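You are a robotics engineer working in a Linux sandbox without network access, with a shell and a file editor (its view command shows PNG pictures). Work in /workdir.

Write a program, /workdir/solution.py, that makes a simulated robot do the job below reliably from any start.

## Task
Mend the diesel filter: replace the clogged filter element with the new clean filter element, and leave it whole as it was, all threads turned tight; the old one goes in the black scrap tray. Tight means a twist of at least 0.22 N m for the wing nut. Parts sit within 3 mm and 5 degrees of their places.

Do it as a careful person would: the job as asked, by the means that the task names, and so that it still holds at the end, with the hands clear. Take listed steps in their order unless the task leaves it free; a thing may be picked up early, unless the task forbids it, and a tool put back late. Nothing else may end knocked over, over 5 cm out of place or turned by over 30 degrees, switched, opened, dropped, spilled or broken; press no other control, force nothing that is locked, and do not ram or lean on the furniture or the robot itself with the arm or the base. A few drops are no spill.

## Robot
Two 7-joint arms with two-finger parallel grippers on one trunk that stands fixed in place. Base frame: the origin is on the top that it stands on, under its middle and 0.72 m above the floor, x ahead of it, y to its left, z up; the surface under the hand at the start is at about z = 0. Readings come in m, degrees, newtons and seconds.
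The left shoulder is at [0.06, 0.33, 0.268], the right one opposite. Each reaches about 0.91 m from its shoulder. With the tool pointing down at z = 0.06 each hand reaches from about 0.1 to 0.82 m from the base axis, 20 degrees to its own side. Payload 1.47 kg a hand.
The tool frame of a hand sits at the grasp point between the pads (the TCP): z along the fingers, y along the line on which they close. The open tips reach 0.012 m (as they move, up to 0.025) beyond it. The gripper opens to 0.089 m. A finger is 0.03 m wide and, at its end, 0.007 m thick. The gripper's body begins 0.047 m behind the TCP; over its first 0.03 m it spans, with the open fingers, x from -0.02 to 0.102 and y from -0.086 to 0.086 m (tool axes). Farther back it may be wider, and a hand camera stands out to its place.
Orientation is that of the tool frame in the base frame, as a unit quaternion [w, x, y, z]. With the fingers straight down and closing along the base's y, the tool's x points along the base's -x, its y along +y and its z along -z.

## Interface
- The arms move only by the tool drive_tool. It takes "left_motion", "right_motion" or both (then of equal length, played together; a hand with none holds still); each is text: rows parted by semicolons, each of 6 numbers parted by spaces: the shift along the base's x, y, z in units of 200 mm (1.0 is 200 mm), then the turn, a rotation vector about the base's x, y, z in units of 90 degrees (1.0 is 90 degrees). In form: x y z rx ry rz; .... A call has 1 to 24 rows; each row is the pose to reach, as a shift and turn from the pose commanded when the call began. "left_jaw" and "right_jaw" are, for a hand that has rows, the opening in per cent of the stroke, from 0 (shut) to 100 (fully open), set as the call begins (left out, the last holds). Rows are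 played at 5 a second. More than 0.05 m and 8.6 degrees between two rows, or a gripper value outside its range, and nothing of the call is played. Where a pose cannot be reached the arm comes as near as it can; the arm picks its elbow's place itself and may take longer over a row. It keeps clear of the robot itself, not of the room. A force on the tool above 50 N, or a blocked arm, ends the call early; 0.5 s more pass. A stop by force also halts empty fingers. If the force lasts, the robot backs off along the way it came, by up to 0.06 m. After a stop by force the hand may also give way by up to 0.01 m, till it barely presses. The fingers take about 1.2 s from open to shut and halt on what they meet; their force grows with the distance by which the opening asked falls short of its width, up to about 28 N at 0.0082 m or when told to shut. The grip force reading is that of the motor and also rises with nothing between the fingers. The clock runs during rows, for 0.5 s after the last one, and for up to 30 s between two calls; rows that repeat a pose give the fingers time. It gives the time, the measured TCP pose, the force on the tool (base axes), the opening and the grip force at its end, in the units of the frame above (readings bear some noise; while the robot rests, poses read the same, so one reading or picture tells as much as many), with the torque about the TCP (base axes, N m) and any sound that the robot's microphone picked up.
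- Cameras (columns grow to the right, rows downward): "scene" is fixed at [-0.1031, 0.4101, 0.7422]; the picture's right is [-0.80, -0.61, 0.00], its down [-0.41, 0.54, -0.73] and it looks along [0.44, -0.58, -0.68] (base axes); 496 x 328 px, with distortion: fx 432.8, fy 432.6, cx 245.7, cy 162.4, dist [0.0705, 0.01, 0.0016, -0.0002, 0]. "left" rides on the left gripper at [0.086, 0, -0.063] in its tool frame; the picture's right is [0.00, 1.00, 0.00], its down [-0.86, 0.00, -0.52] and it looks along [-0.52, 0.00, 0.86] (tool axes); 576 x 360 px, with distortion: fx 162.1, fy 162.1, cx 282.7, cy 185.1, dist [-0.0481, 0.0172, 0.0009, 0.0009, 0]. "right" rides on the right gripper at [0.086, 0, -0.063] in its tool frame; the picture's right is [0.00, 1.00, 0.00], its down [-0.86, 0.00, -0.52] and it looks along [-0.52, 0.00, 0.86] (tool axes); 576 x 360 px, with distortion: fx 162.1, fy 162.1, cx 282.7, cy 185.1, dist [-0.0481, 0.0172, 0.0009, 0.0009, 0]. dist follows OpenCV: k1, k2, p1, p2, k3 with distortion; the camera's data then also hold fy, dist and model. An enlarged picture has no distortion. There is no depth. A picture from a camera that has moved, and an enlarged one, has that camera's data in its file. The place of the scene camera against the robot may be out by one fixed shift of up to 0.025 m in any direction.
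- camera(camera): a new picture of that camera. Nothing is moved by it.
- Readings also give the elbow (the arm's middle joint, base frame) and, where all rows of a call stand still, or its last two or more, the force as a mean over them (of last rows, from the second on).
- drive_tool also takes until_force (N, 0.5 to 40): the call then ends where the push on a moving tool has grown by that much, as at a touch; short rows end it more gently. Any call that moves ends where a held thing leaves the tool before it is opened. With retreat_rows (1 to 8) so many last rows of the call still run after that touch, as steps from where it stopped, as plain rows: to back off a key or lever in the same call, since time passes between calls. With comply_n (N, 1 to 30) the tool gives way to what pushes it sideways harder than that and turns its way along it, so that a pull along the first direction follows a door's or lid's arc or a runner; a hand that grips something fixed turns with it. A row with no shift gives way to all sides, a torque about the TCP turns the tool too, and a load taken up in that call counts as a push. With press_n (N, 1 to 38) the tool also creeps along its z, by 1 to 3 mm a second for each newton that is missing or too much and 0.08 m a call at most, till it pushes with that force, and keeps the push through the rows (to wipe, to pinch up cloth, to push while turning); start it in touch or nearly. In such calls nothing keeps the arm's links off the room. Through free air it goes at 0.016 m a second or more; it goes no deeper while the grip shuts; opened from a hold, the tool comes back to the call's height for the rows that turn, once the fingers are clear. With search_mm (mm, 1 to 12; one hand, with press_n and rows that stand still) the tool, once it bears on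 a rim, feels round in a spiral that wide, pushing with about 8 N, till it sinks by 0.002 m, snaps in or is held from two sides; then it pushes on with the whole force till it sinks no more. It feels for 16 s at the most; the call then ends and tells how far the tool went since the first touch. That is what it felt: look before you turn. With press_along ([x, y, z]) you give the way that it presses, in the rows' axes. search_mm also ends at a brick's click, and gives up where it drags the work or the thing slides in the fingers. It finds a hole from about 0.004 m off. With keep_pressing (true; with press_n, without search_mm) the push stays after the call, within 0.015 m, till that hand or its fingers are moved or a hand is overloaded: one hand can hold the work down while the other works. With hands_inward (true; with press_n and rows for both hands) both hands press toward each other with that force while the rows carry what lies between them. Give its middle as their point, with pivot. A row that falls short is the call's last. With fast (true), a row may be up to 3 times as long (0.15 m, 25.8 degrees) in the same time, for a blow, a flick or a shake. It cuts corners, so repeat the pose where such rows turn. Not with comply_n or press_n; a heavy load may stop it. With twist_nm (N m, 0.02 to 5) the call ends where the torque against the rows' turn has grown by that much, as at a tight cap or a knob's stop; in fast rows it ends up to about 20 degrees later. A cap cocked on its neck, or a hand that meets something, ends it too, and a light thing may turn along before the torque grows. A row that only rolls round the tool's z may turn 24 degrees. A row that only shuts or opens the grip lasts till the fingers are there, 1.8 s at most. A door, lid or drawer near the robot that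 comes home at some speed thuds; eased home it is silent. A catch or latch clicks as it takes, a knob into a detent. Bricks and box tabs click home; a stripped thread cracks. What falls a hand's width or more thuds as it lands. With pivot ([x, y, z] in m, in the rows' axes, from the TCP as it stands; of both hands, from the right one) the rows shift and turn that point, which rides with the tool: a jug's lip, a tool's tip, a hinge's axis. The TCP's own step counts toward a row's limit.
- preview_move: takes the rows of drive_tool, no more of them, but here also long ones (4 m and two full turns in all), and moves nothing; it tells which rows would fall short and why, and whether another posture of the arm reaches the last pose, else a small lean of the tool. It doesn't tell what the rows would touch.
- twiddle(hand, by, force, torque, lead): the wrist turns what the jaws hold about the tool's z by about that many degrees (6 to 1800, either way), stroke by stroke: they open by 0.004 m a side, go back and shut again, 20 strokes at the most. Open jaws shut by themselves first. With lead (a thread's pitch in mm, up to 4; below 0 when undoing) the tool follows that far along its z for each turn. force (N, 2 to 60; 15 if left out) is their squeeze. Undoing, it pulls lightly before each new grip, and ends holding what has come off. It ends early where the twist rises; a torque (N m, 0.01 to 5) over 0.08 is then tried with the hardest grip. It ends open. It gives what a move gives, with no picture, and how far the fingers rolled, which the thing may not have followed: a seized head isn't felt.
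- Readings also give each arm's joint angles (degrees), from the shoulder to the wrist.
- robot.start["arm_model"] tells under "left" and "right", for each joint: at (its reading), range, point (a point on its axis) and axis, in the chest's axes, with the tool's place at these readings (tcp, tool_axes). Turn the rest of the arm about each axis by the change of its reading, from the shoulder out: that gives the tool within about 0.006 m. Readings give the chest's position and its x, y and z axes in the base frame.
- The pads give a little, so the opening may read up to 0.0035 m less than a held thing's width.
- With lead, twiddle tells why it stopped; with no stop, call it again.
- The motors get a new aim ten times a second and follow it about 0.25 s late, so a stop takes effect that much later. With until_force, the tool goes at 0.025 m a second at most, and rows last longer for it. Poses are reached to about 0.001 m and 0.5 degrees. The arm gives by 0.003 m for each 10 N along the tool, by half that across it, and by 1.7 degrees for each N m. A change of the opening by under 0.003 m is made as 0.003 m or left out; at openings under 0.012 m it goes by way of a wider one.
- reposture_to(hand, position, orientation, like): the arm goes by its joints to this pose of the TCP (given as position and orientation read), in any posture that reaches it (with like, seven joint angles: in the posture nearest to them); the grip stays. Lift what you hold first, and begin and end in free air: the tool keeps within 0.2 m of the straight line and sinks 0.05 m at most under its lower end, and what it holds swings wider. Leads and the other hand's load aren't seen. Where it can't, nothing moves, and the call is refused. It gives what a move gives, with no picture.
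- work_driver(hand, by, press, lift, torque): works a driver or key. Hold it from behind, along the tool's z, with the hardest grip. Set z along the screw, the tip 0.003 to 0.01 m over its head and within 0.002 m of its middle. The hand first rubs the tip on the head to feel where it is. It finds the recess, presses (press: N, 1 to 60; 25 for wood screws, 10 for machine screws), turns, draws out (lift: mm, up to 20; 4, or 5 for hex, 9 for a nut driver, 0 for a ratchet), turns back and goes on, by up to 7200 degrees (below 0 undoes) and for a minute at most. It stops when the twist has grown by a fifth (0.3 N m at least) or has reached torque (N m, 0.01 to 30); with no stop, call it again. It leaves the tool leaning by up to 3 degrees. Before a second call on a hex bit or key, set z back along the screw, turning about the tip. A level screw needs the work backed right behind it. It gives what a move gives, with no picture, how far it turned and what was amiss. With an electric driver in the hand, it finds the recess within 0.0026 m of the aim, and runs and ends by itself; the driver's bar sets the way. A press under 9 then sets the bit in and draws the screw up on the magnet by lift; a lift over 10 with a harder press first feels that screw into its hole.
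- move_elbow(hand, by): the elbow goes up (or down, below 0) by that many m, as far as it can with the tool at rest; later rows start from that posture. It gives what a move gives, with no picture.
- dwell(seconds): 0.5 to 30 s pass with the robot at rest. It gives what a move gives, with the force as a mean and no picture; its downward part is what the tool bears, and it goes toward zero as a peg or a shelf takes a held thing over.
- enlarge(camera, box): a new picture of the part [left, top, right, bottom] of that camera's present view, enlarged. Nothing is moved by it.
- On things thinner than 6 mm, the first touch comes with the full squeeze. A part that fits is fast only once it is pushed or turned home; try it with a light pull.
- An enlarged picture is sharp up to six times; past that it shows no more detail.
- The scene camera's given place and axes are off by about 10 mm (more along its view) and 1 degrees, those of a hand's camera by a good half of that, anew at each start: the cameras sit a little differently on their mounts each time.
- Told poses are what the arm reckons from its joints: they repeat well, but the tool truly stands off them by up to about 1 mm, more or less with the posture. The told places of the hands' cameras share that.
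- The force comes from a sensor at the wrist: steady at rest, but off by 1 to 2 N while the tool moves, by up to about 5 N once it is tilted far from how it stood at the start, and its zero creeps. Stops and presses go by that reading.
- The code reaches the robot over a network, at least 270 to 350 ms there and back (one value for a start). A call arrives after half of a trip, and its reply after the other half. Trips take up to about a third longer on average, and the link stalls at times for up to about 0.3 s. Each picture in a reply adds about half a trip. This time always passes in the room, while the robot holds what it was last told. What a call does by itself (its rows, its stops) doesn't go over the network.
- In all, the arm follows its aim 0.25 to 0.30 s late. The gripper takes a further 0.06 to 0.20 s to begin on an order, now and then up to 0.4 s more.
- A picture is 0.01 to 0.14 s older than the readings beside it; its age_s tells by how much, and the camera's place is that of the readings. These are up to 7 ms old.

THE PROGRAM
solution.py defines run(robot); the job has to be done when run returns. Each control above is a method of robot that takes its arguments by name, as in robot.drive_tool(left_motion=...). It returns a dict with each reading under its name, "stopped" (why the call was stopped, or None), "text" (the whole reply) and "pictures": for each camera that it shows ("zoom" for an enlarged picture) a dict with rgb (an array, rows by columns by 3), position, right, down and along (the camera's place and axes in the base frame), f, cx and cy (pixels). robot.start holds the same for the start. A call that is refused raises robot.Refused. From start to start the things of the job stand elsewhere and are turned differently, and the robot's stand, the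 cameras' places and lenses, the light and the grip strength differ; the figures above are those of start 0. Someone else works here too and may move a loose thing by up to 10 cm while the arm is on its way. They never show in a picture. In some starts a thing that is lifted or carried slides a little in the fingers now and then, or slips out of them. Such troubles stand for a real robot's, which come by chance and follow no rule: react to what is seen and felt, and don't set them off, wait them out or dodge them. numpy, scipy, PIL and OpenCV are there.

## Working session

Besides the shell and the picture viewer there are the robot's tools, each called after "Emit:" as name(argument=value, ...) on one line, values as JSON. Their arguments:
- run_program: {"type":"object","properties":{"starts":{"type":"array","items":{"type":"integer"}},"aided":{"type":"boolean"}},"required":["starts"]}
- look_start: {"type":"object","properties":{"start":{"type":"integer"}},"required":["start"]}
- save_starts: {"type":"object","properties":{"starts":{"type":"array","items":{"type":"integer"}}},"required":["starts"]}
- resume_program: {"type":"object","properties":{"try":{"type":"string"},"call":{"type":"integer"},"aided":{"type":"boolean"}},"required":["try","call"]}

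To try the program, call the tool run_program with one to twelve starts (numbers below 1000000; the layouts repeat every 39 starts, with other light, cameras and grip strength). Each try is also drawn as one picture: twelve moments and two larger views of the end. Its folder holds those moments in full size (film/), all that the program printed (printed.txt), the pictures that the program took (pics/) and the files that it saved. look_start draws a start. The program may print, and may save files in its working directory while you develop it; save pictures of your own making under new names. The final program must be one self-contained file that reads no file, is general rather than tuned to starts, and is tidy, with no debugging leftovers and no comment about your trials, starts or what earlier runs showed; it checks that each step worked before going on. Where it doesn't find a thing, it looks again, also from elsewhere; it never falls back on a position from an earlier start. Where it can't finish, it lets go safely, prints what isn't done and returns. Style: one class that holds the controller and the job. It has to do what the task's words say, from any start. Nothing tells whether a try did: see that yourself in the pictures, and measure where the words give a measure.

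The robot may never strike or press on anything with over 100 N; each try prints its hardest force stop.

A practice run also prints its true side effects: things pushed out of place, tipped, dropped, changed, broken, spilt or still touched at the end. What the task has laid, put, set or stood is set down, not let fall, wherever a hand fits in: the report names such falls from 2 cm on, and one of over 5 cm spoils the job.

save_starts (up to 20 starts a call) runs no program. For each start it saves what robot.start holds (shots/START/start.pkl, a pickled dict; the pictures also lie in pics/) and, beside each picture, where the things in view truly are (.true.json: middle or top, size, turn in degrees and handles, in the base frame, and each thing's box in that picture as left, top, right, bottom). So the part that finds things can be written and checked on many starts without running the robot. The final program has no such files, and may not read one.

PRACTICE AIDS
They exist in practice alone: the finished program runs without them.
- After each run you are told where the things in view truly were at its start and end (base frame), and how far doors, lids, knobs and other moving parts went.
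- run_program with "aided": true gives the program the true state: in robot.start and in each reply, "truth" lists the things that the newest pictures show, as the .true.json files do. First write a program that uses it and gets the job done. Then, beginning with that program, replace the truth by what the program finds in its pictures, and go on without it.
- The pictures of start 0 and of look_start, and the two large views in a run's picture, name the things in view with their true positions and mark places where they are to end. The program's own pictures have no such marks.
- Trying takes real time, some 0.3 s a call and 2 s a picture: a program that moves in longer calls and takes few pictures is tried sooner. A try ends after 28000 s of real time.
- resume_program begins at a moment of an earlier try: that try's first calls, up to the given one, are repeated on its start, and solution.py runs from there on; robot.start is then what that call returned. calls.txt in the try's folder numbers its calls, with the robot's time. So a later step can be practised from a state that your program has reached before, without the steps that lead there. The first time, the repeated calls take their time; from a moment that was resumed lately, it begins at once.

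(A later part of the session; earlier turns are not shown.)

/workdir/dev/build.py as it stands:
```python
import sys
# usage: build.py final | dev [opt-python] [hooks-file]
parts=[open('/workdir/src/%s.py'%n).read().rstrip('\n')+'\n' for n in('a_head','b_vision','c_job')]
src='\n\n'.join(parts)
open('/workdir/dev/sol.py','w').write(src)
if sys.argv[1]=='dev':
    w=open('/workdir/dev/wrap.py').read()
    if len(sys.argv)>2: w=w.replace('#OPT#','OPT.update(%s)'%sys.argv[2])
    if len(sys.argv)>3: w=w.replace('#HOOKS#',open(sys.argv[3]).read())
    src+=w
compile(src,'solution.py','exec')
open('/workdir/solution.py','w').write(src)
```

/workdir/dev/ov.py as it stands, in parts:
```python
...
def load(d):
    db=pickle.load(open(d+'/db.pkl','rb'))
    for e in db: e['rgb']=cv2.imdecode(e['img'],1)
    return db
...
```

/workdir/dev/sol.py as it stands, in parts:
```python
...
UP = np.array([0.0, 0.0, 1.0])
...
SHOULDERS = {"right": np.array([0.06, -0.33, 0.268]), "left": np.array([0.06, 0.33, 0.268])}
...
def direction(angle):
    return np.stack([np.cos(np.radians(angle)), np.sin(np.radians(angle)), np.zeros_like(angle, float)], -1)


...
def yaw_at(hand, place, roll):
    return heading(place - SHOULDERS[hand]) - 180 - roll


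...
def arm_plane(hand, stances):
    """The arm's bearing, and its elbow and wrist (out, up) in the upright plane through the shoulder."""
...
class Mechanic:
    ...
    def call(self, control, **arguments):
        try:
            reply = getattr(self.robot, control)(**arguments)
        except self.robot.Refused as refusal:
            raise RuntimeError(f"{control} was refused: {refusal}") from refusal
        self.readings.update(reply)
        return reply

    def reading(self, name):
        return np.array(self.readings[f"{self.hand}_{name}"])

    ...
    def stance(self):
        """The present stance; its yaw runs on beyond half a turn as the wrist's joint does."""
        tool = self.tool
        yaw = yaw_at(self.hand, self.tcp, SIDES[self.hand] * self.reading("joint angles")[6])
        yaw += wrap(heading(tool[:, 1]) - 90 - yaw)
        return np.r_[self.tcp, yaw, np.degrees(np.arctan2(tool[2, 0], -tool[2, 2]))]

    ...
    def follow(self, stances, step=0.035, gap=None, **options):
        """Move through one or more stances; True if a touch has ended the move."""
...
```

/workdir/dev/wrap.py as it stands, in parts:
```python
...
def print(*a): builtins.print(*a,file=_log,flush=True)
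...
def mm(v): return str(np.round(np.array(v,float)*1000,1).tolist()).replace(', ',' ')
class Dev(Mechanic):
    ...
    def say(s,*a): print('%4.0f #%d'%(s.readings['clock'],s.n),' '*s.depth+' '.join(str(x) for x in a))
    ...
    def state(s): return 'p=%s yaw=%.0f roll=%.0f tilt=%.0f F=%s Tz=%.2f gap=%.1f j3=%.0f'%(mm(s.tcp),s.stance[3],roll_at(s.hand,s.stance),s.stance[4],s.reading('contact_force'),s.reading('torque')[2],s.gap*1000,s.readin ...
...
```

```bash
cd /workdir && cat dev/layouts.py | head -40; python3 dev/layouts.py 2>&1 | tail -42 | cut -c1-200
```

```text
import json,pickle,numpy as np,cv2
for s in range(39):
    th={}
    for c in ('scene','left','right'):
        for t in json.load(open(f'shots/{s}/pics/000_{c}.true.json'))['things']:
            th[t['name']]=t
    st=pickle.load(open(f'shots/{s}/start.pkl','rb'))
    def f(n):
        t=th.get(n)
        return 'none' if t is None else '%.3f %.3f %.3f y%4d'%(*t['centre'],t['yaw'])
    print(s,'| bowl',f('filter bowl'),'| nut',f('wing nut')[-11:],'| new',f('clean filter element'),'| tray',f('black scrap tray'),'| leaf',f('leaflet'), [n for n in th if n not in ('filter bowl','wing nut','clean filter element','black scrap tray','leaflet','scrap','filter lid')])
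for s in range(39):
    th={}
    for c in ('scene','left','right'):
        for t in json.load(open(f'shots/{s}/pics/000_{c}.true.json'))['things']:
            th[t['name']]=t
    st=pickle.load(open(f'shots/{s}/start.pkl','rb'))
    print(s,[th[n]['size'] for n in ('filter bowl','clean filter element','black scrap tray') if n in th], st['left_position'],st['right_position'],st['pictures']['scene']['position'],st['chest position'])
ims=[cv2.imread(f'shots/{s}/pics/000_scene.png') for s in range(39)]
print(set(i.shape for i in ims))
for k in range(0,39,12):
    sub=[cv2.resize(i,(496,328)) for i in ims[k:k+12]]
    while len(sub)<12: sub.append(np.zeros_like(sub[0]))
    cv2.imwrite(f'dev/scenes{k}.png',np.vstack([np.hstack(sub[r*3:r*3+3]) for r in range(4)]))
37 | bowl 0.204 -0.149 0.076 y -77 | nut 0.147 y -77 | new 0.191 0.049 0.038 y  26 | tray 0.224 -0.369 0.020 y -92 | leaf 0.529 -0.156 0.133 y -91 []
38 | bowl 0.178 -0.032 0.076 y-115 | nut 0.147 y-115 | new 0.194 0.156 0.038 y -51 | tray 0.245 -0.286 0.020 y-118 | leaf 0.505 -0.030 0.133 y -87 []
0 [[0.176, 0.12, 0.152], [0.054, 0.054, 0.075], [0.14, 0.13, 0.04]] [0.3557, 0.1638, 0.398] [0.3644, -0.1436, 0.3962] [-0.1031  0.4101  0.7422] [0.0001, -0.0001, 0.268]
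1 [[0.176, 0.12, 0.152], [0.054, 0.054, 0.075], [0.14, 0.13, 0.04]] [0.3145, -0.0629, 0.4066] [0.3603, -0.5296, 0.3317] [-0.4809 -0.2754  0.4312] [0.0001, 0.0, 0.2681]
2 [[0.176, 0.12, 0.152], [0.054, 0.054, 0.075], [0.14, 0.13, 0.04]] [0.3152, -0.0561, 0.3993] [0.3517, -0.5353, 0.3961] [-0.3993 -0.6547  0.6966] [-0.0, -0.0, 0.2678]
3 [[0.176, 0.12, 0.152], [0.054, 0.054, 0.075], [0.14, 0.13, 0.04]] [0.3176, 0.04, 0.389] [0.3379, -0.1982, 0.3832] [-0.2799  0.2204  0.6963] [0.0001, 0.0, 0.268]
4 [[0.176, 0.12, 0.152], [0.054, 0.054, 0.075], [0.14, 0.13, 0.04]] [0.3678, 0.1346, 0.358] [0.3414, -0.1916, 0.3816] [-0.2309 -0.425   0.7979] [0.0, -0.0, 0.268]
5 [[0.176, 0.12, 0.152], [0.054, 0.054, 0.075], [0.14, 0.13, 0.04]] [0.3923, -0.0029, 0.3941] [0.4316, -0.4913, 0.413] [-0.1439  0.1853  0.7948] [0.0, 0.0, 0.2679]
6 [[0.176, 0.12, 0.152], [0.054, 0.054, 0.075], [0.14, 0.13, 0.04]] [0.3911, -0.0184, 0.3812] [0.4029, -0.4673, 0.3794] [0.2411 0.4622 0.6877] [0.0001, 0.0001, 0.2679]
7 [[0.176, 0.12, 0.152], [0.054, 0.054, 0.075], [0.14, 0.13, 0.04]] [0.4623, -0.0205, 0.3116] [0.3659, -0.3867, 0.4019] [0.016  0.3271 0.7837] [-0.0, -0.0, 0.2678]
8 [[0.176, 0.12, 0.152], [0.054, 0.054, 0.075], [0.14, 0.13, 0.04]] [0.3798, 0.2663, 0.3259] [0.3171, -0.0473, 0.3886] [-0.1709 -0.2511  0.8223] [0.0, 0.0001, 0.2679]
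9 [[0.176, 0.12, 0.152], [0.054, 0.054, 0.075]] [0.3681, 0.1334, 0.4014] [0.5497, -0.3301, 0.3573] [-1.1405  1.0407  1.4983] [-0.0001, -0.0001, 0.2679]
10 [[0.176, 0.12, 0.152], [0.054, 0.054, 0.075], [0.14, 0.13, 0.04]] [0.3186, 0.0346, 0.4067] [0.367, -0.2813, 0.38] [-0.1699 -0.4925  0.7387] [-0.0, -0.0001, 0.2678]
11 [[0.176, 0.12, 0.152], [0.054, 0.054, 0.075], [0.14, 0.13, 0.04]] [0.3838, 0.0787, 0.3907] [0.3407, -0.1937, 0.3389] [ 0.0476 -0.0681  0.9552] [-0.0, 0.0, 0.268]
12 [[0.176, 0.12, 0.152], [0.054, 0.054, 0.075], [0.14, 0.13, 0.04]] [0.3194, -0.026, 0.4141] [0.3825, -0.5443, 0.3237] [-0.3691 -0.0381  0.5837] [-0.0001, 0.0001, 0.2681]
13 [[0.176, 0.12, 0.152], [0.054, 0.054, 0.075], [0.14, 0.13, 0.04]] [0.4631, -0.0021, 0.3435] [0.3793, -0.4407, 0.3384] [ 0.2828 -0.4094  0.931 ] [-0.0, -0.0, 0.268]
14 [[0.176, 0.12, 0.152], [0.054, 0.054, 0.075]] [0.3557, 0.4196, 0.3355] [0.4626, 0.0172, 0.3284] [ 0.0506 -0.0605  1.0087] [0.0001, 0.0, 0.2681]
15 [[0.176, 0.12, 0.152], [0.054, 0.054, 0.075], [0.14, 0.13, 0.04]] [0.3685, 0.1331, 0.3369] [0.3375, -0.1997, 0.3809] [ 0.0141 -0.0118  1.0198] [-0.0001, -0.0, 0.2679]
16 [[0.176, 0.12, 0.152], [0.054, 0.054, 0.075], [0.14, 0.13, 0.04]] [0.317, -0.0478, 0.4089] [0.394, -0.4379, 0.3617] [-0.1708  0.2197  0.6185] [-0.0002, -0.0, 0.2679]
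17 [[0.176, 0.12, 0.152], [0.054, 0.054, 0.075], [0.14, 0.13, 0.04]] [0.3885, -0.0483, 0.3129] [0.4084, -0.4291, 0.31] [-0.2986  0.2185  0.6058] [0.0, -0.0001, 0.2682]
18 [[0.176, 0.12, 0.152], [0.054, 0.054, 0.075], [0.14, 0.13, 0.04]] [0.3913, 0.4326, 0.4027] [0.3914, 0.0213, 0.3781] [-0.2244 -0.113   0.8656] [0.0002, -0.0, 0.2678]
19 [[0.176, 0.12, 0.152], [0.054, 0.054, 0.075], [0.14, 0.13, 0.04]] [0.3173, -0.0455, 0.391] [0.4042, -0.4474, 0.3752] [ 0.2234 -0.855   0.7259] [0.0001, 0.0, 0.2679]
20 [[0.176, 0.12, 0.152], [0.054, 0.054, 0.075], [0.14, 0.13, 0.04]] [0.3852, -0.0678, 0.3442] [0.3504, -0.5127, 0.3249] [-0.2002  0.1975  0.6944] [-0.0001, 0.0001, 0.268]
21 [[0.176, 0.12, 0.152], [0.054, 0.054, 0.075], [0.14, 0.13, 0.04]] [0.3719, 0.1229, 0.3635] [0.3369, -0.1996, 0.346] [-0.5276  0.4179  0.8812] [0.0001, 0.0003, 0.2681]
22 [[0.176, 0.12, 0.152], [0.054, 0.054, 0.075], [0.14, 0.13, 0.04]] [0.3683, 0.1363, 0.3275] [0.414, -0.2069, 0.3171] [-0.3684 -0.4114  1.1422] [-0.0001, 0.0, 0.268]
23 [[0.176, 0.12, 0.152], [0.054, 0.054, 0.075], [0.14, 0.13, 0.04]] [0.3171, -0.0457, 0.4089] [0.3838, -0.4083, 0.3938] [ 0.133  -0.5136  1.3189] [0.0001, 0.0001, 0.2679]
24 [[0.176, 0.12, 0.152], [0.054, 0.054, 0.075], [0.14, 0.13, 0.04]] [0.3326, 0.2071, 0.4055] [0.3175, -0.0435, 0.3743] [-0.0142 -0.1567  0.9493] [0.0, -0.0002, 0.2679]
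25 [[0.176, 0.12, 0.152], [0.054, 0.054, 0.075], [0.14, 0.13, 0.04]] [0.317, -0.0453, 0.3928] [0.3406, -0.4207, 0.3882] [ 0.1361 -0.209   1.0552] [0.0001, 0.0002, 0.268]
26 [[0.176, 0.12, 0.152], [0.054, 0.054, 0.075], [0.14, 0.13, 0.04]] [0.3571, 0.5321, 0.3368] [0.3916, 0.0006, 0.387] [0.     0.0096 0.9694] [-0.0, 0.0, 0.2679]
27 [[0.176, 0.12, 0.152], [0.054, 0.054, 0.075]] [0.3447, 0.3083, 0.4096] [0.5495, -0.3303, 0.3572] [-0.0842 -0.1688  1.095 ] [0.0001, 0.0001, 0.2681]
28 [[0.176, 0.12, 0.152], [0.054, 0.054, 0.075], [0.14, 0.13, 0.04]] [0.391, -0.0237, 0.3737] [0.3913, -0.4415, 0.3125] [-0.9081 -0.3728  0.5376] [0.0, -0.0, 0.268]
29 [[0.176, 0.12, 0.152], [0.054, 0.054, 0.075]] [0.3274, 0.2133, 0.3685] [0.5105, -0.0864, 0.3343] [0.024 0.099 0.969] [-0.0, -0.0, 0.2679]
30 [[0.176, 0.12, 0.152], [0.054, 0.054, 0.075], [0.14, 0.13, 0.04]] [0.3738, 0.117, 0.3609] [0.3585, -0.1562, 0.3602] [-0.1485  0.3153  0.8053] [-0.0, -0.0002, 0.2678]
31 [[0.176, 0.12, 0.152], [0.054, 0.054, 0.075], [0.14, 0.13, 0.04]] [0.4619, -0.0261, 0.3557] [0.4275, -0.4354, 0.3468] [0.2127 0.6307 0.5931] [-0.0001, -0.0, 0.2679]
32 [[0.176, 0.12, 0.152], [0.054, 0.054, 0.075]] [0.372, 0.4646, 0.3921] [0.4631, -0.0147, 0.3711] [-0.293  -0.2829  0.8035] [-0.0001, -0.0, 0.2681]
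33 [[0.176, 0.12, 0.152], [0.054, 0.054, 0.075], [0.14, 0.13, 0.04]] [0.3339, 0.2051, 0.3946] [0.3781, -0.1017, 0.3138] [-0.0606  0.1717  0.9367] [0.0001, 0.0, 0.268]
34 [[0.176, 0.12, 0.152], [0.054, 0.054, 0.075], [0.14, 0.13, 0.04]] [0.384, -0.0762, 0.3377] [0.3236, -0.377, 0.3588] [-0.3679 -0.0572  1.0479] [0.0, 0.0001, 0.2681]
35 [[0.176, 0.12, 0.152], [0.054, 0.054, 0.075], [0.14, 0.13, 0.04]] [0.3705, 0.278, 0.3545] [0.3878, -0.0561, 0.3084] [0.192  0.6711 0.6221] [0.0002, -0.0001, 0.268]
36 [[0.176, 0.12, 0.152], [0.054, 0.054, 0.075], [0.14, 0.13, 0.04]] [0.4624, -0.0146, 0.3379] [0.4154, -0.4211, 0.3441] [-0.657   0.0943  0.7202] [-0.0, -0.0001, 0.2679]
37 [[0.176, 0.12, 0.152], [0.054, 0.054, 0.075], [0.14, 0.13, 0.04]] [0.3158, -0.0541, 0.4019] [0.3869, -0.4448, 0.4077] [-0.1673  0.2445  0.7849] [0.0002, 0.0, 0.2681]
38 [[0.176, 0.12, 0.152], [0.054, 0.054, 0.075], [0.14, 0.13, 0.04]] [0.5279, 0.0848, 0.3485] [0.3263, -0.2172, 0.3933] [-0.1163  0.2815  0.8016] [0.0, 0.0001, 0.268]
{(328, 496, 3)}
```

```bash
cd /workdir && python3 dev/layouts.py 2>&1 | head -39 | cut -c1-140 | sed 's/ 0.076//; s/ 0.038//; s/ 0.020//; s/| nut[^|]*//'; cat runs/014_start14/log.txt | cut -c1-160 | head -50; cat runs/014_start14/solution.py | head -50
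```

```text
0 | bowl 0.197 0.002 y-107 | new 0.344 0.205 y 158 | tray 0.273 -0.270 y-109 | leaf 0.632 -0.092 0.133 y
1 | bowl 0.332 -0.250 y -54 | new 0.052 -0.139 y  26 | tray 0.483 -0.424 y -29 | leaf 0.511 -0.021 0.133
2 | bowl 0.135 -0.161 y-150 | new 0.088 0.077 y-137 | tray 0.258 -0.456 y -94 | leaf 0.512 -0.275 0.133 
3 | bowl 0.196 -0.031 y-140 | new 0.286 0.177 y -66 | tray 0.249 -0.294 y -85 | leaf 0.623 -0.004 0.133 
4 | bowl 0.162 0.014 y-106 | new 0.347 0.088 y -55 | tray 0.369 -0.241 y -99 | leaf 0.630 0.038 0.133 y-
5 | bowl 0.196 -0.139 y -92 | new 0.215 0.030 y -29 | tray 0.319 -0.341 y -60 | leaf 0.586 -0.134 0.133 
6 | bowl 0.240 -0.246 y-132 | new 0.176 -0.020 y -93 | tray 0.265 -0.462 y -88 | leaf 0.559 -0.102 0.133
7 | bowl 0.236 -0.167 y  -5 | new 0.196 0.006 y  75 | tray 0.325 -0.495 y-119 | leaf 0.583 -0.311 0.133 
8 | bowl 0.195 0.075 y -64 | new 0.370 0.116 y 147 | tray 0.222 -0.180 y -60 | leaf 0.588 0.024 0.133 y-
9 | bowl 0.177 0.005 y -70 | new 0.095 0.185 y -51 | tray none | leaf 0.486 0.144 0.133 y -80 []
10 | bowl 0.178 -0.041 y -82 | new 0.267 0.150 y-166 | tray 0.230 -0.233 y -80 | leaf 0.551 -0.128 0.133
11 | bowl 0.212 -0.012 y -74 | new 0.161 0.148 y -39 | tray 0.241 -0.246 y -59 | leaf 0.555 -0.101 0.133
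12 | bowl 0.165 -0.179 y -35 | new 0.102 -0.019 y 140 | tray 0.329 -0.362 y -85 | leaf 0.500 -0.053 0.13
13 | bowl 0.229 -0.253 y -61 | new 0.347 -0.135 y -58 | tray 0.467 -0.313 y -54 | leaf 0.532 -0.014 0.13
14 | bowl 0.277 0.112 y-146 | new 0.187 0.334 y -49 | tray none | leaf 0.551 -0.018 0.133 y -77 []
15 | bowl 0.171 -0.006 y-134 | new 0.335 0.150 y   2 | tray 0.254 -0.297 y -94 | leaf 0.571 0.079 0.133 
16 | bowl 0.291 -0.255 y-135 | new 0.221 -0.080 y-107 | tray 0.236 -0.474 y -81 | leaf 0.629 -0.318 0.13
17 | bowl 0.148 -0.150 y-116 | new 0.302 -0.233 y  44 | tray 0.278 -0.417 y-102 | leaf 0.612 -0.118 0.13
18 | bowl 0.203 0.105 y-126 | new 0.224 0.304 y -35 | tray 0.174 -0.114 y -97 | leaf 0.523 -0.075 0.133 
19 | bowl 0.252 -0.278 y -44 | new 0.269 -0.060 y-133 | tray 0.448 -0.471 y -53 | leaf 0.563 -0.041 0.13
20 | bowl 0.283 -0.200 y -58 | new 0.167 0.046 y-154 | tray 0.234 -0.411 y-104 | leaf 0.582 -0.097 0.133
21 | bowl 0.181 -0.020 y -89 | new 0.199 0.153 y 100 | tray 0.252 -0.232 y-118 | leaf 0.517 -0.095 0.133
22 | bowl 0.162 -0.008 y -84 | new 0.138 0.195 y 124 | tray 0.198 -0.220 y -74 | leaf 0.520 -0.039 0.133
23 | bowl 0.327 -0.162 y -43 | new 0.209 -0.241 y  20 | tray 0.377 -0.480 y -17 | leaf 0.514 0.013 0.133
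24 | bowl 0.219 0.043 y-167 | new 0.219 0.327 y-176 | tray 0.164 -0.153 y-112 | leaf 0.496 0.110 0.133 y
25 | bowl 0.224 -0.175 y -45 | new 0.147 0.006 y 156 | tray 0.235 -0.391 y-109 | leaf none []
26 | bowl 0.170 0.161 y -66 | new 0.404 0.101 y -62 | tray 0.170 -0.063 y -94 | leaf 0.657 0.098 0.133 y
27 | bowl 0.222 0.057 y-105 | new 0.215 0.264 y  47 | tray none | leaf 0.502 0.131 0.133 y -89 []
28 | bowl 0.364 -0.197 y -96 | new 0.095 -0.048 y 116 | tray 0.297 -0.403 y -45 | leaf 0.572 -0.046 0.13
29 | bowl 0.221 0.056 y-108 | new 0.406 0.138 y  87 | tray none | leaf 0.692 -0.115 0.133 y -89 []
30 | bowl 0.206 0.011 y -63 | new 0.045 0.125 y  -1 | tray 0.254 -0.271 y -99 | leaf 0.513 -0.068 0.133 
31 | bowl 0.192 -0.072 y -46 | new 0.110 0.129 y  69 | tray 0.257 -0.304 y -52 | leaf 0.527 -0.154 0.133
32 | bowl 0.196 0.085 y-117 | new 0.290 0.338 y-174 | tray none | leaf 0.590 -0.094 0.133 y -99 []
33 | bowl 0.187 0.046 y -85 | new 0.202 0.232 y 149 | tray 0.196 -0.168 y -50 | leaf 0.510 -0.089 0.133 
34 | bowl 0.328 -0.187 y -22 | new 0.258 0.038 y -70 | tray 0.433 -0.387 y -63 | leaf 0.539 -0.065 0.133
35 | bowl 0.234 0.049 y-164 | new 0.256 0.238 y -69 | tray 0.198 -0.203 y -70 | leaf 0.568 -0.045 0.133 
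36 | bowl 0.260 -0.084 y  14 | new 0.171 0.045 y 155 | tray 0.369 -0.273 y -74 | leaf 0.563 0.142 0.133 
37 | bowl 0.204 -0.149 y -77 | new 0.191 0.049 y  26 | tray 0.224 -0.369 y -92 | leaf 0.529 -0.156 0.133
38 | bowl 0.178 -0.032 y-115 | new 0.194 0.156 y -51 | tray 0.245 -0.286 y-118 | leaf 0.505 -0.030 0.133
left 0.16 -30 0.62 0 dt 3.8 real 2.1 err [-0.2  0.3 -0.7] [ 0.16 -0.28  0.2 ] dj [-1.4 -0.2  0.7  0.3  0.1 -0.2 -0.6] None ['stopped', 'text', 'clock', 'picture
clock: 3.8
left_position: [0.1984, 0.2503, 0.6193]
left_orientation: [-0.002, 0.966, -0.257, 0.002]
left_contact_force: [-0.1, 0.0, -0.1]
left_torque: [0.0, -0.03, 0.0]
left_finger_gap: 0.0888
left_grip_force: 0.1
left_joint angles: [28.6, -25.5, 0.7, 65.8, 0.1, 139.6, -0.6]
left_elbow: [-0.0099, 0.3667, 0.555]
right_position: [0.4626, 0.0173, 0.3284]
right_orientation: [-0.001, 0.001, 1.0, 0.0]
right_contact_force: [0.1, 0.0, 0.0]
right_torque: [0.0, 0.01, 0.0]
right_finger_gap: 0.0888
right_grip_force: 0.0
right_joint angles: [32.4, 10.9, 9.6, 87.3, -1.7, 82.1, -137.9]
right_elbow: [0.145, -0.266, 0.5459]
chest position: [0.0001, 0.0, 0.2681]
chest axes: [[1.0, 0.0, 0.0], [0.0, 1.0, 0.0], [0.0, 0.0, 1.0]]
left 0.12 -30 0.62 0 dt 1.1 real 0.6 err [ 0.3 -0.1 -0.3] [ 0.08 -0.14 -0.02] dj [-1.5 -0.2  0.4  0.2  0.2 -0.2 -1. ] None ['stopped', 'text', 'clock', 'picture
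left 0.1 -30 0.66 0 dt 1.6 real 0.9 err [-0.2 -0.2  0. ] [-0.06 -0.22 -0.27] dj [-1.7 -0.2  0.5  0.2  0.4 -0.2 -1. ] None ['stopped', 'text', 'clock', 'pictures
left 0.12 100 0.62 0 dt 3.6 real 2.5 err [-0.2  0.1 -0.5] [-0.01  0.16 -0.02] dj [ 4.2 -0.2 -1.1  0.2 -1.  -0.2  2.5] None ['stopped', 'text', 'clock', 'picture
right 0.33 45 0.42 0 dt 4.3 real 2.2 err [ 0.1 -0.  -0.1] [-0.19  0.17  0.03] dj [-0.3  0.2  0.2 -0.2  0.1  0.3 -0.2] None ['stopped', 'text', 'clock', 'picture
right 0.5 60 0.42 60 dt 2.2 real 1.3 err [0.1 0.5 0. ] [-0.34 -0.23 -0.  ] dj [-5.5  0.2  6.5 -0.3 -1.3  0.3  0.8] None ['stopped', 'text', 'clock', 'pictures']
right 0.5 60 0.26 0 dt 2.2 real 1.4 err [-0.1 -0.5  0.4] [-0.07  0.35  0.26] dj [-9.6  0.1  9.9 -0.1 -0.7  0.3  0.2] None ['stopped', 'text', 'clock', 'pictures
right 0.5 62 0.26 0 dt 1.3 real 0.8 err [0.6 0.  0. ] [-0.02  0.26 -0.15] dj [ 2.3  0.2 -2.5 -0.3  0.4  0.3 -0.2] None ['stopped', 'text', 'clock', 'pictures']
right 0.3 20 0.26 -150 dt 4.0 real 2.2 err [-0.3  0.1 -0.4] [ 0.   0.  -0.1] dj [ 0.5 -0.1 -0.4  0.  -0.3 -0.1  0.4] None ['stopped', 'text', 'clock', 'pictures
right 0.3 20 0.26 150 dt 6.9 real 3.7 err [-0.6  0.2 -0.4] [0.1  0.05 0.05] dj [-1.6 -0.2  1.3  0.1  0.9 -0.1 -1. ] None ['stopped', 'text', 'clock', 'pictures'
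right 0.3 0 0.26 0 dt 4.0 real 2.2 err [-0.1  0.2  0. ] [ 0.23  0.11 -0.11] dj [ 0.2  0.  -0.3 -0.1  0.   0.   0.1] None ['stopped', 'text', 'clock', 'pictures'
still  t=36 p=[359.9 -329.8 260.0] y=179.8 F=[0.1 0.2 -0.2] Tz=0.0 gap=0.0888 g=0 
still  t=38 p=[359.9 -329.8 260.0] y=179.8 F=[0.1 0.1 -0.1] Tz=-0.01 gap=0.0888 g=0 
right 0.66 79 0.22 0 REFUSED it found no way there; nothing moved
right 0.676 79.2 0.2 90 REFUSED it found no way there; nothing moved
right 0.676 79.2 0.12 90 REFUSED it found no way there; nothing moved
right 0.676 79.2 0.2 0 REFUSED it found no way there; nothing moved
right 0.676 79.2 0.12 0 REFUSED it found no way there; nothing moved
right 0.66 79 0.22 0 REFUSED it found no way there; nothing moved
right 0.45 88 0.26 0 REFUSED it found no way there; nothing moved
right 0.45 92 0.26 0 REFUSED it found no way there; nothing moved
right 0.45 98 0.26 0 dt 6.3 real 1.6 err [-1.  -0.  -0.2] [ 0.09 -0.08 -0.13] dj [-6.  -0.1  6.   0.2  0.5 -0.2 -0.2] None ['stopped', 'text', 'clock', 'picture
right 0.45 105 0.26 0 REFUSED it found no way there; nothing moved
right 0.33 45 0.42 0 dt 2.8 real 1.0 err [-0.  -0.2  0.3] [0.11 0.04 0.03] dj [ 0.1 -0.2 -0.1  0.1  0.  -0.1  0. ] None ['stopped', 'text', 'clock', 'pictures']
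right 0.12 -20 0.62 0 dt 2.3 real 1.2 err [-0.3  0.2  0.2] [-0.06 -0.34 -0.15] dj [ 0.8 -0.3 -0.3  0.1  0.  -0.3  0.6] None ['stopped', 'text', 'clock', 'pictur
left 0.2 -30 0.5 0 dt 3.5 real 1.8 err [-0.6 -0.4 -0.7] [ 0.14  0.08 -0.13] dj [-1.2 -0.1  0.6  0.1  0.3  0.  -0.7] None ['stopped', 'text', 'clock', 'pictures'
left 0.52 -75 0.26 0 dt 2.8 real 1.5 err [0.9 0.3 0.5] [-0.32 -0.04 -0.05] dj [-4.6 -0.2  4.8  0.3 -0.8 -0.3  0.4] None ['stopped', 'text', 'clock', 'pictures']
left 0.52 -86.7 0.26 0 REFUSED it found no way there; nothing moved
left 0.52 -86.7 0.12 0 REFUSED it found no way there; nothing moved
left 0.52 -86.7 0.12 90 REFUSED it found no way there; nothing moved
left 0.52 -86.7 0.12 -90 REFUSED it found no way there; nothing moved
import time, pickle
import numpy as np, cv2
from scipy.spatial.transform import Rotation as Rot
np.set_printoptions(precision=4, suppress=True, linewidth=200)
import builtins
_log=open('log.txt','w')
def print(*a): builtins.print(*a,file=_log,flush=True)
R0=np.diag([-1.,1,-1])
def down(yaw): return Rot.from_euler('z',yaw,degrees=True).as_matrix()@R0
class C:
    def __init__(s,robot):
        s.r=robot; s.now=dict(robot.start); s.truth={}
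        s.take(robot.start,False)
        s.cmd={h:s.pose(h) for h in ('left','right')}
    def take(s,r,show=True):
        s.now.update(r)
        for t in r.get('truth') or []: s.truth[t['name']]=t
        return r
    def pose(s,h):
        q=s.now[h+'_orientation']
        return np.array(s.now[h+'_position']),Rot.from_quat([*q[1:],q[0]]).as_matrix()
    def yaw(s,h):
        R=s.pose(h)[1]; return np.degrees(np.arctan2(-R[1,0],-R[0,0]))
    def show(s,h,tag=''):
        n=s.now
        print(f"{tag:6s} t={n['clock']:.0f} p={np.round(np.array(n[h+'_position'])*1000,1).tolist()} y={s.yaw(h):.1f} F={n[h+'_contact_force']} Tz={n[h+'_torque'][2]} gap={n[h+'_finger_gap']} g={n[h+'_grip_force']:.0f}".replace(', ',' '), (n['stopped'] or '')[:150], *[ (k,v) for k,v in s.last.items() if not k.startswith(('left','right','chest')) and k not in('text','pictures','truth','clock','stopped')])
    def rows(s,h,rows,jaw=None,tag='',**kw):
        txt='; '.join(' '.join('%.5f'%v for v in np.r_[np.array(r[:3])/0.2,np.array(r[3:])/90]) for r in rows)
        a={h+'_motion':txt}
        if jaw is not None: a[h+'_jaw']=jaw
        r=s.take(s.r.drive_tool(**a,**kw)); s.last=r
        p,R=s.cmd[h]
        if r['stopped'] or 'press_n' in kw or 'comply_n' in kw: s.cmd[h]=s.pose(h)
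        else: s.cmd[h]=(p+rows[-1][:3],Rot.from_rotvec(rows[-1][3:],degrees=True).as_matrix()@R)
        if tag is not None: s.show(h,tag)
        return r
    def go(s,h,pos=None,R=None,jaw=None,step=0.04,hold=1,tag=None,**kw):
        while True:
            p,Rc=s.cmd[h]
            d=np.zeros(3) if pos is None else np.array(pos)-p
            w=np.zeros(3) if R is None else Rot.from_matrix(R@Rc.T).as_rotvec(degrees=True)
            n=max(1,int(np.ceil(max(np.linalg.norm(d)/step,np.linalg.norm(w)/8))))
            rows=[np.r_[d,w]*(i+1)/n for i in range(n)]+[np.r_[d,w]]*hold
            r=s.rows(h,rows[:24],jaw,tag=tag,**kw)
            if r['stopped'] or len(rows)<=24: return r
    def roll(s,h,ang,dz=0,step=22,jaw=None,tag='roll',**kw):
        n=int(np.ceil(abs(ang)/step))
        return s.rows(h,[np.r_[0,0,dz,0,0,ang]*(i+1)/n for i in range(n)],jaw,tag=tag,**kw)
    def jaw(s,h,j,n=2,tag='jaw'): return s.rows(h,[np.zeros(6)]*n,j,tag=tag)
    def pic(s,cam):
```

```bash
cd /workdir && sed -n 300,316p runs/016_start23/calls.txt | cut -c1-150; python3 - <<'E'
import pickle
st=pickle.load(open('/workdir/shots/0/start.pkl','rb'))
for j in st['arm_model']['right']['joints']: print(j)
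E
cat > dev/h_elbow.py <<'E'
    def test(s):
        s.hand='right'
        def show(t):
            b,e,w=arm_plane(s.hand,s.stance[None]); m=SHOULDERS[s.hand]+direction(b[0])*e[0,0]+UP*e[0,1]
            s.say(t,s.state(),s.reading('joint angles'),'elbow',mm(s.reading('elbow')),'model',mm(m))
        show('start')
        for by in (0.3,0.3,0.05):
            try: r=s.call('move_elbow',hand=s.hand,by=by); s.say(r['text'][:300].replace('\n',' | '))
            except RuntimeError as e: s.say(e)
            show('by %s'%by)
        st=s.stance; st[:3]=(0.22,0.011,0.075); st[3]=-115
        s.follow(np.r_[st[:2],0.22,st[3:]]); show('over')
        s.follow(st); show('down')
        r=s.call('move_elbow',hand=s.hand,by=0.3); show('up')
        st[2]=0.22; s.follow(st); show('over')
        r=s.call('move_elbow',hand=s.hand,by=0.3); show('up')
        st[:2]=(0.25,-0.2); st[3]=yaw_at(s.hand,st[:3],0); s.follow(st); show('near')
        r=s.call('move_elbow',hand=s.hand,by=0.3); show('up')
        r=s.call('preview_move',right_motion='0 0 0.2 0 0 0; -0.5 2.4 0.2 0 0 0'); s.say(r['text'], list(r))
E
python3 dev/build.py dev "dict(main='test')" dev/h_elbow.py
```

```text
300 554.3 s drive_tool
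301 554.6 s enlarge
302 556.3 s drive_tool
303 559.8 s drive_tool
304 561.2 s drive_tool
305 562.5 s drive_tool
306 563.9 s drive_tool
307 565.2 s drive_tool
308 567.2 s drive_tool
309 567.6 s enlarge
310 569.6 s drive_tool
311 572.2 s drive_tool
312 574.8 s drive_tool
313 576.3 s drive_tool
314 576.7 s enlarge
315 577.5 s enlarge
316 579.3 s drive_toolTraceback (most recent call last):
  File "<stdin>", line 3, in <module>
KeyError: 'joints'
```

Emit:
resume_program(try="016_start23", call=314)

```text
start 23: the program ran to its end; ended at 595 s after 11 calls; force stops 0; side effects: ff cup is still touched; picture: runs/017_start23/film.png
truly, at the start (base frame, m): filter bowl middle [0.327, -0.162, 0.076], turned -43.0 degrees; clean filter element middle [0.209, -0.241, 0.038], turned 20.0 degrees; filter lid middle [0.327, -0.162, 0.091], turned -43.0 degrees; wing nut middle [0.327, -0.162, 0.147], turned -43.0 degrees; scrap top [0.377, -0.48, 0.004], turned -17.0 degrees; leaflet middle [0.514, 0.013, 0.133], turned -34.0 degrees; black scrap tray middle [0.377, -0.48, 0.02], turned -17.0 degrees
truly, at the end (base frame, m): filter bowl middle [0.327, -0.162, 0.076], turned -43.0 degrees; clean filter element middle [0.327, -0.162, 0.06], turned 155.0 degrees; brass clamp cup middle [0.251, -0.199, 0.193], turned -38.0 degrees; filter lid middle [0.129, -0.11, 0.045], turned 8.0 degrees; wing nut middle [0.482, -0.3, 0.012], turned 1.0 degrees; clogged filter element middle [0.377, -0.478, 0.042], turned -105.0 degrees; scrap top [0.377, -0.48, 0.004], turned -17.0 degrees; leaflet middle [0.514, 0.013, 0.133], turned -34.0 degrees; black scrap tray middle [0.377, -0.48, 0.02], turned -17.0 degrees
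```

```bash
cd /workdir && cat runs/017_start23/log.txt | grep -v POSTURE | cut -c1-700; python3 - <<'E'
import pickle
st=pickle.load(open('/workdir/shots/0/start.pkl','rb'))
print(st['arm_model']['right'])
E
```

```text
 577 #0 start p=[289.9 -187.8 216.3] yaw=-144 roll=-4 tilt=0 F=[-0.9  1.1  0.5] Tz=-0.02 gap=22.8 j3=-47 [ 93.8 -64.3 -46.6 150.1 -41.   86.1  36.6] elbow [113.8 -575.0 427.1] model [-69.3 -410.0 523.9]
 579 #1 KEY right hand out of reach, approached as far as the arm can row 1
 579 #1 clock: 578.9 | left_position: [-0.1276, 0.2618, 0.6297] | left_orientation: [0.0, -0.173, 0.985, 0.002] | left_contact_force: [0.3, 0.4, -0.3] | left_torque: [-0.06, 0.05, 0.02] | left_finger_gap: 0.0887 | left_grip_force: 0.1 | left_joint angles: [152.6, -17.1, 3.5, 56.8, 2.0, 140.3, -2.5] | left_elbow: [0.091, 0.
 579 #1 by 0.3 p=[290.6 -189.0 216.6] yaw=-144 roll=-4 tilt=0 F=[-0.6  1.3  0.2] Tz=-0.02 gap=22.8 j3=-7 [ 39.2 -41.1  -6.8 153.5  -4.6  67.4   0. ] elbow [-54.9 -432.0 523.0] model [-69.5 -409.2 524.1]
 580 #2 KEY right hand out of reach, approached as far as the arm can row 1
 580 #2 clock: 580.2 | left_position: [-0.1276, 0.2618, 0.6297] | left_orientation: [0.0, -0.173, 0.985, 0.002] | left_contact_force: [0.2, 0.5, -0.1] | left_torque: [-0.08, 0.03, 0.01] | left_finger_gap: 0.0887 | left_grip_force: 0.0 | left_joint angles: [152.6, -17.1, 3.5, 56.8, 2.0, 140.3, -2.5] | left_elbow: [0.091, 0.
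 580 #2 by 0.3 p=[290.6 -189.0 216.8] yaw=-144 roll=-4 tilt=0 F=[-0.8  1.3  0.3] Tz=-0.02 gap=22.8 j3=-7 [ 39.3 -41.1  -6.9 153.5  -4.8  67.5   0.1] elbow [-54.9 -432.0 523.0] model [-69.9 -409.4 523.9]
 581 #3 KEY right hand out of reach, approached as far as the arm can row 1
 581 #3 clock: 581.4 | left_position: [-0.1276, 0.2618, 0.6297] | left_orientation: [0.0, -0.173, 0.985, 0.002] | left_contact_force: [0.5, 0.3, -0.2] | left_torque: [-0.05, 0.07, 0.01] | left_finger_gap: 0.0887 | left_grip_force: 0.0 | left_joint angles: [152.6, -17.1, 3.5, 56.8, 2.0, 140.3, -2.5] | left_elbow: [0.091, 0.
 581 #3 by 0.05 p=[290.6 -189.0 216.8] yaw=-144 roll=-4 tilt=0 F=[-0.8  1.1  0.1] Tz=-0.02 gap=22.8 j3=-7 [ 39.3 -41.1  -6.9 153.5  -4.8  67.5   0.1] elbow [-54.9 -432.0 523.0] model [-69.9 -409.4 523.9]
 584 #4 over p=[219.9 12.2 219.5] yaw=-115 roll=-0 tilt=0 F=[-0.7  0.9  0.4] Tz=-0.02 gap=22.8 j3=9 [ 55.5 -17.6   8.7 136.2   3.   60.9  -2.8] elbow [31.0 -357.9 563.0] model [44.5 -363.2 563.4]
 586 #5 down p=[219.4 10.6 75.2] yaw=-115 roll=0 tilt=0 F=[-1.1  0.9  0.4] Tz=-0.02 gap=22.8 j3=11 [ 54.1  -1.7  10.9 147.6   0.6  34.1  -0.2] elbow [77.1 -288.9 561.9] model [78.7 -290.0 562.4]
 587 #6 KEY right hand out of reach, approached as far as the arm can row 1
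 587 #6 up p=[219.5 10.6 75.6] yaw=-115 roll=0 tilt=0 F=[-0.9  1.2  0.3] Tz=-0.02 gap=22.8 j3=11 [ 54.1  -1.7  10.9 147.6   0.6  34.1  -0.2] elbow [76.9 -290.0 561.9] model [78.6 -290.3 562.4]
 590 #7 over p=[220.6 10.5 220.0] yaw=-115 roll=-1 tilt=0 F=[-0.8  1.1  0.3] Tz=-0.02 gap=22.8 j3=10 [ 53.6 -17.8  10.4 136.2   3.6  61.1  -3.4] elbow [28.0 -357.0 563.0] model [43.9 -364.1 563.3]
 591 #8 KEY right hand out of reach, approached as far as the arm can row 1
 591 #8 up p=[220.4 10.6 219.8] yaw=-115 roll=-0 tilt=0 F=[-0.9  1.   0.1] Tz=-0.02 gap=22.8 j3=10 [ 53.6 -17.8  10.4 136.2   3.6  61.1  -3.4] elbow [28.0 -357.0 563.0] model [44.0 -364.1 563.3]
 593 #9 near p=[249.7 -199.9 219.3] yaw=-146 roll=0 tilt=0 F=[-0.6  1.1  0.6] Tz=-0.02 gap=22.8 j3=-4 [ 39.4 -51.7  -4.1 158.4  -3.4  73.1   3.8] elbow [-89.9 -458.2 491.1] model [-102.5 -441.5 491.1]
 594 #10 KEY right hand out of reach, approached as far as the arm can row 1
 594 #10 up p=[249.8 -199.5 219.3] yaw=-146 roll=0 tilt=0 F=[-0.4  1.2  0.7] Tz=-0.02 gap=22.8 j3=-4 [ 39.4 -51.7  -4.1 158.4  -3.3  73.    3.7] elbow [-89.9 -458.2 491.1] model [-102.1 -441.5 491.4]
 594 #11 KEY right hand would fall short row 2 (row 2: the arm would meet the other arm; short by 0.074 m and 0.0 degrees; no clear posture reaches the last pose from here)
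 594 #11 right hand would fall short: row 2 (row 2: the arm would meet the other arm; short by 0.074 m and 0.0 degrees; no clear posture reaches the last pose from here) ['stopped', 'text', 'right hand would fall short', 'pictures']
END real 24 cpu 1
{'at': [61.74, -24.23, -22.43, 110.66, -9.04, 91.9, -139.22], 'range': [[-175.0, 175.0], [-116.0, 118.0], [-175.0, 175.0], [-3.0, 181.0], [-175.0, 175.0], [-95.0, 178.0], [-175.0, 175.0]], 'point': [[0.06, -0.33, 0.0], [0.06, -0.33, 0.0], [0.0031, -0.4359, 0.2672], [0.0417, -0.4064, 0.2871], [0.3067, -0.1935, 0.375], [0.3067, -0.1935, 0.375], [0.3643, -0.1439, 0.278]], 'axis': [[0.0, 0.0, 1.0], [-0.8808, 0.4734, 0.0], [-0.1943, -0.3615, 0.9119], [-0.6495, 0.744, 0.1566], [0.7564, 0.6533, 0.0333], [-0.6536, 0.7568, -0.0004], [0.0003, -0.0002, -1.0]], 'slides': [False, False, False, False, False, False, False], 'tcp': [0.3643, -0.1439, 0.1282], 'tool_axes': [[-1.0, -0.0006, -0.0003], [-0.0006, 1.0, -0.0002], [0.0003, -0.0002, -1.0]]}
```

```bash
cd /workdir && for d in runs/016_* runs/013_*; do echo $d $(grep END $d/log.txt) $(tail -1 $d/calls.txt) $(stat -c %y $d/log.txt $d/film.png | cut -c12-19); done; grep -v POSTURE runs/016_start9/log.txt | grep "filter ok" | sed -n 14,22p | cut -c1-120;  grep -v POSTURE runs/016_start2/log.txt | sed -n '/put_on lid/,/fit.58/p' | head -50 | cut -c1-200
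```

```text
runs/016_start0 END real 5783 cpu 81 1987 3050.7 s drive_tool 00:38:59 00:00:00
runs/016_start14 END real 600 cpu 18 282 513.0 s drive_tool 23:12:30 00:00:00
runs/016_start2 END real 684 cpu 22 351 613.3 s drive_tool 23:13:48 00:00:00
runs/016_start23 END real 7117 cpu 88 2274 3736.2 s drive_tool 01:01:06 00:00:00
runs/016_start30 END real 6074 cpu 90 2232 3480.7 s drive_tool 00:43:56 00:00:00
runs/016_start9 END real 602 cpu 19 281 509.3 s drive_tool 23:12:31 00:00:00
runs/013_start1 260 468.8 s enlarge 22:07:32 00:00:00
runs/013_start13 84 174.9 s camera 22:01:14 00:00:00
runs/013_start14 86 195.1 s camera 22:01:44 00:00:00
runs/013_start3 299 509.9 s enlarge 22:07:55 00:00:00
runs/013_start30 131 257.6 s drive_tool 22:03:18 00:00:00
runs/013_start32 267 466.5 s enlarge 22:07:02 00:00:00
runs/013_start4 249 448.2 s enlarge 22:07:00 00:00:00
runs/013_start5 270 470.3 s enlarge 22:07:19 00:00:00
runs/013_start7 266 490.8 s enlarge 22:07:29 00:00:00
runs/013_start9 156 304.7 s drive_tool 22:04:14 00:00:00
 247 #135     fit[24] filter ok s=0.53 c=0.54 [175.9 5.9 0.0] y110 t0 err=[-1.1 0.9 -0.0] tilt=0
 264 #145     fit[25] filter ok s=0.53 c=0.55 [176.0 5.6 0.0] y110 t0 err=[-1.0 0.6 -0.0] tilt=0
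 283 #156     fit[26] filter ok s=0.51 c=0.56 [176.0 5.9 0.0] y110 t0 err=[-1.0 0.9 -0.0] tilt=0
 321 #177    fit[29] filter ok s=0.55 c=0.49 [174.4 5.3 0.0] y101 t0 err=[-1.6 0.3 -0.0] tilt=0
 337 #185     fit[33] filter ok s=0.59 c=0.50 [174.2 5.2 0.0] y91 t0 err=[-1.8 0.2 -0.0] tilt=0
 370 #203     fit[36] filter ok s=0.69 c=0.16 [174.5 5.1 0.0] y83 t0 err=[-1.5 0.1 -0.0] tilt=0
 459 #252     fit[45] filter ok s=0.75 c=0.15 [174.8 4.0 0.0] y82 t0 err=[-1.2 -1.0 -0.0] tilt=0
 487 #282 put_on lid
 487 #282    easiest right [136.0 -159.6 145.5] roll -4 merit 31
 487 #282    easiest right [341.0 -149.4 99.5] roll -7 merit 33
 487 #282    easiest left [136.0 -159.6 145.5] roll -1 merit -22
 487 #282    easiest left [341.0 -149.4 99.5] roll 81 merit 31
 487 #282  use right
 487 #282  pick_up lid
 487 #282     easiest right [341.0 -149.4 99.5] roll -7 merit 33
 494 #286     fit[52] lid ok s=0.68 c=0.98 [340.9 -149.7 0.0] y-0 t0 err=[0.9 0.3 -0.5] tilt=0
 494 #286     easiest right [340.9 -149.7 99.5] roll -7 merit 33
 499 #288     feel 3 to z 99.5 free p=[341.2 -149.2 99.6] yaw=-140 roll=-7 tilt=-0 F=[ 0.3 -0.3  0. ] Tz=0.01 gap=53.6 j3=-13
 506 #293     shut p=[341.1 -149.8 99.0] yaw=-140 roll=-7 tilt=0 F=[ 0.7 -0.3  0. ] Tz=0.02 gap=28.3 j3=-13
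 506 #294     fit[53] lid ok s=0.62 c=0.86 [340.9 -149.9 0.0] y-0 t0 err=[-0.1 0.1 0.5] tilt=0
 506 #294     load [-0.3 -0.0 99.0]
 508 #295  slip_on_stud
 508 #295     easiest right [136.0 -159.6 145.5] roll -4 merit 31
 512 #297   KEY heard thud
 512 #297   STOP stopped in row 5 (right hand): the held thing left the tool; the commanded pose is now the measured one
 512 #297   FAIL slip_on_stud the lid has slipped from the fingers p=[200.1 -157.5 342.9] yaw=-123 roll=-6 tilt=0 F=[ 0.4 -0.4  0. ] Tz=0.01 gap=0.0 j3=-2
Trying again: the lid has slipped from the fingers.
 512 #297 back_off
 515 #299 put_on lid
 515 #299    easiest right [136.0 -159.6 145.5] roll -4 merit 31
 519 #302    fit[54] filter ok s=0.44 c=0.22 [135.8 -159.7 0.0] y30 t0 err=[0.8 0.3 -0.0] tilt=0
 519 #302    fit[54] lid NO s=0.28 c=0.00 [135.8 -159.7 45.9] y27 t0 err=[-231.2 -93.7 54.4] tilt=93
 525 #305  recognise lid
 525 #306     fit[56] lid NO s=0.20 c=0.92 [364.1 -75.9 5.8] y0 t0 err=[-2.9 -9.9 14.3] tilt=93
 525 #306     fit[56] lid ok s=0.52 c=0.91 [353.1 -105.7 34.5] y-109 t95 err=[0.9 2.0 -5.4] tilt=93
 525 #306     fit[56] lid NO s=0.23 c=0.86 [369.1 -73.2 89.0] y180 t180 err=[2.1 -7.2 8.5] tilt=93
 525 #306    easiest right [382.7 -22.2 28.6] roll -27 merit 25
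 525 #306    easiest left [382.7 -22.2 28.6] roll -118 merit 25
 525 #306  use right
 525 #306  pick_up lid
 525 #306     easiest right [382.7 -22.2 28.6] roll -27 merit 25
 533 #309     fit[57] lid NO s=0.34 c=0.94 [353.1 -113.5 36.3] y-109 t95 err=[0.6 -5.6 -3.6] tilt=93
 533 #309   FAIL pick_up the lid is not where it was p=[390.3 -1.0 67.1] yaw=-110 roll=-26 tilt=-30 F=[ 0.6 -0.5  0.1] Tz=-0.07 gap=54.0 j3=6
Trying again: the lid is not where it was.
 533 #309 back_off
 537 #311 put_on lid
 537 #311    easiest right [135.8 -159.7 145.5] roll -4 merit 31
 543 #315    fit[58] filter ok s=0.44 c=0.22 [135.7 -160.0 0.0] y30 t0 err=[0.7 -0.0 -0.0] tilt=0
 562 #324 put_on lid
 562 #324    easiest right [135.7 -160.0 145.5] roll -4 merit 31
 567 #328    fit[62] filter ok s=0.43 c=0.21 [136.0 -159.8 0.0] y30 t0 err=[1.0 0.2 -0.0] tilt=0
 567 #328    fit[62] lid NO s=0.29 c=0.00 [136.0 -159.8 45.7] y30 t0 err=[-231.0 -93.8 54.2] tilt=93
 574 #331  recognise lid
 574 #332     fit[64] lid NO s=0.21 c=0.94 [365.1 -73.5 4.7] y-0 t0 err=[-1.9 -7.5 13.2] tilt=93
 574 #332     fit[64] lid ok s=0.52 c=0.91 [353.4 -105.7 34.2] y-109 t95 err=[1.1 2.1 -5.6] tilt=93
 574 #332     fit[64] lid NO s=0.21 c=0.86 [369.2 -73.5 89.0] y180 t180 err=[2.2 -7.5 8.5] tilt=93
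 574 #332    easiest right [382.8 -21.9 28.6] roll -27 merit 25
```

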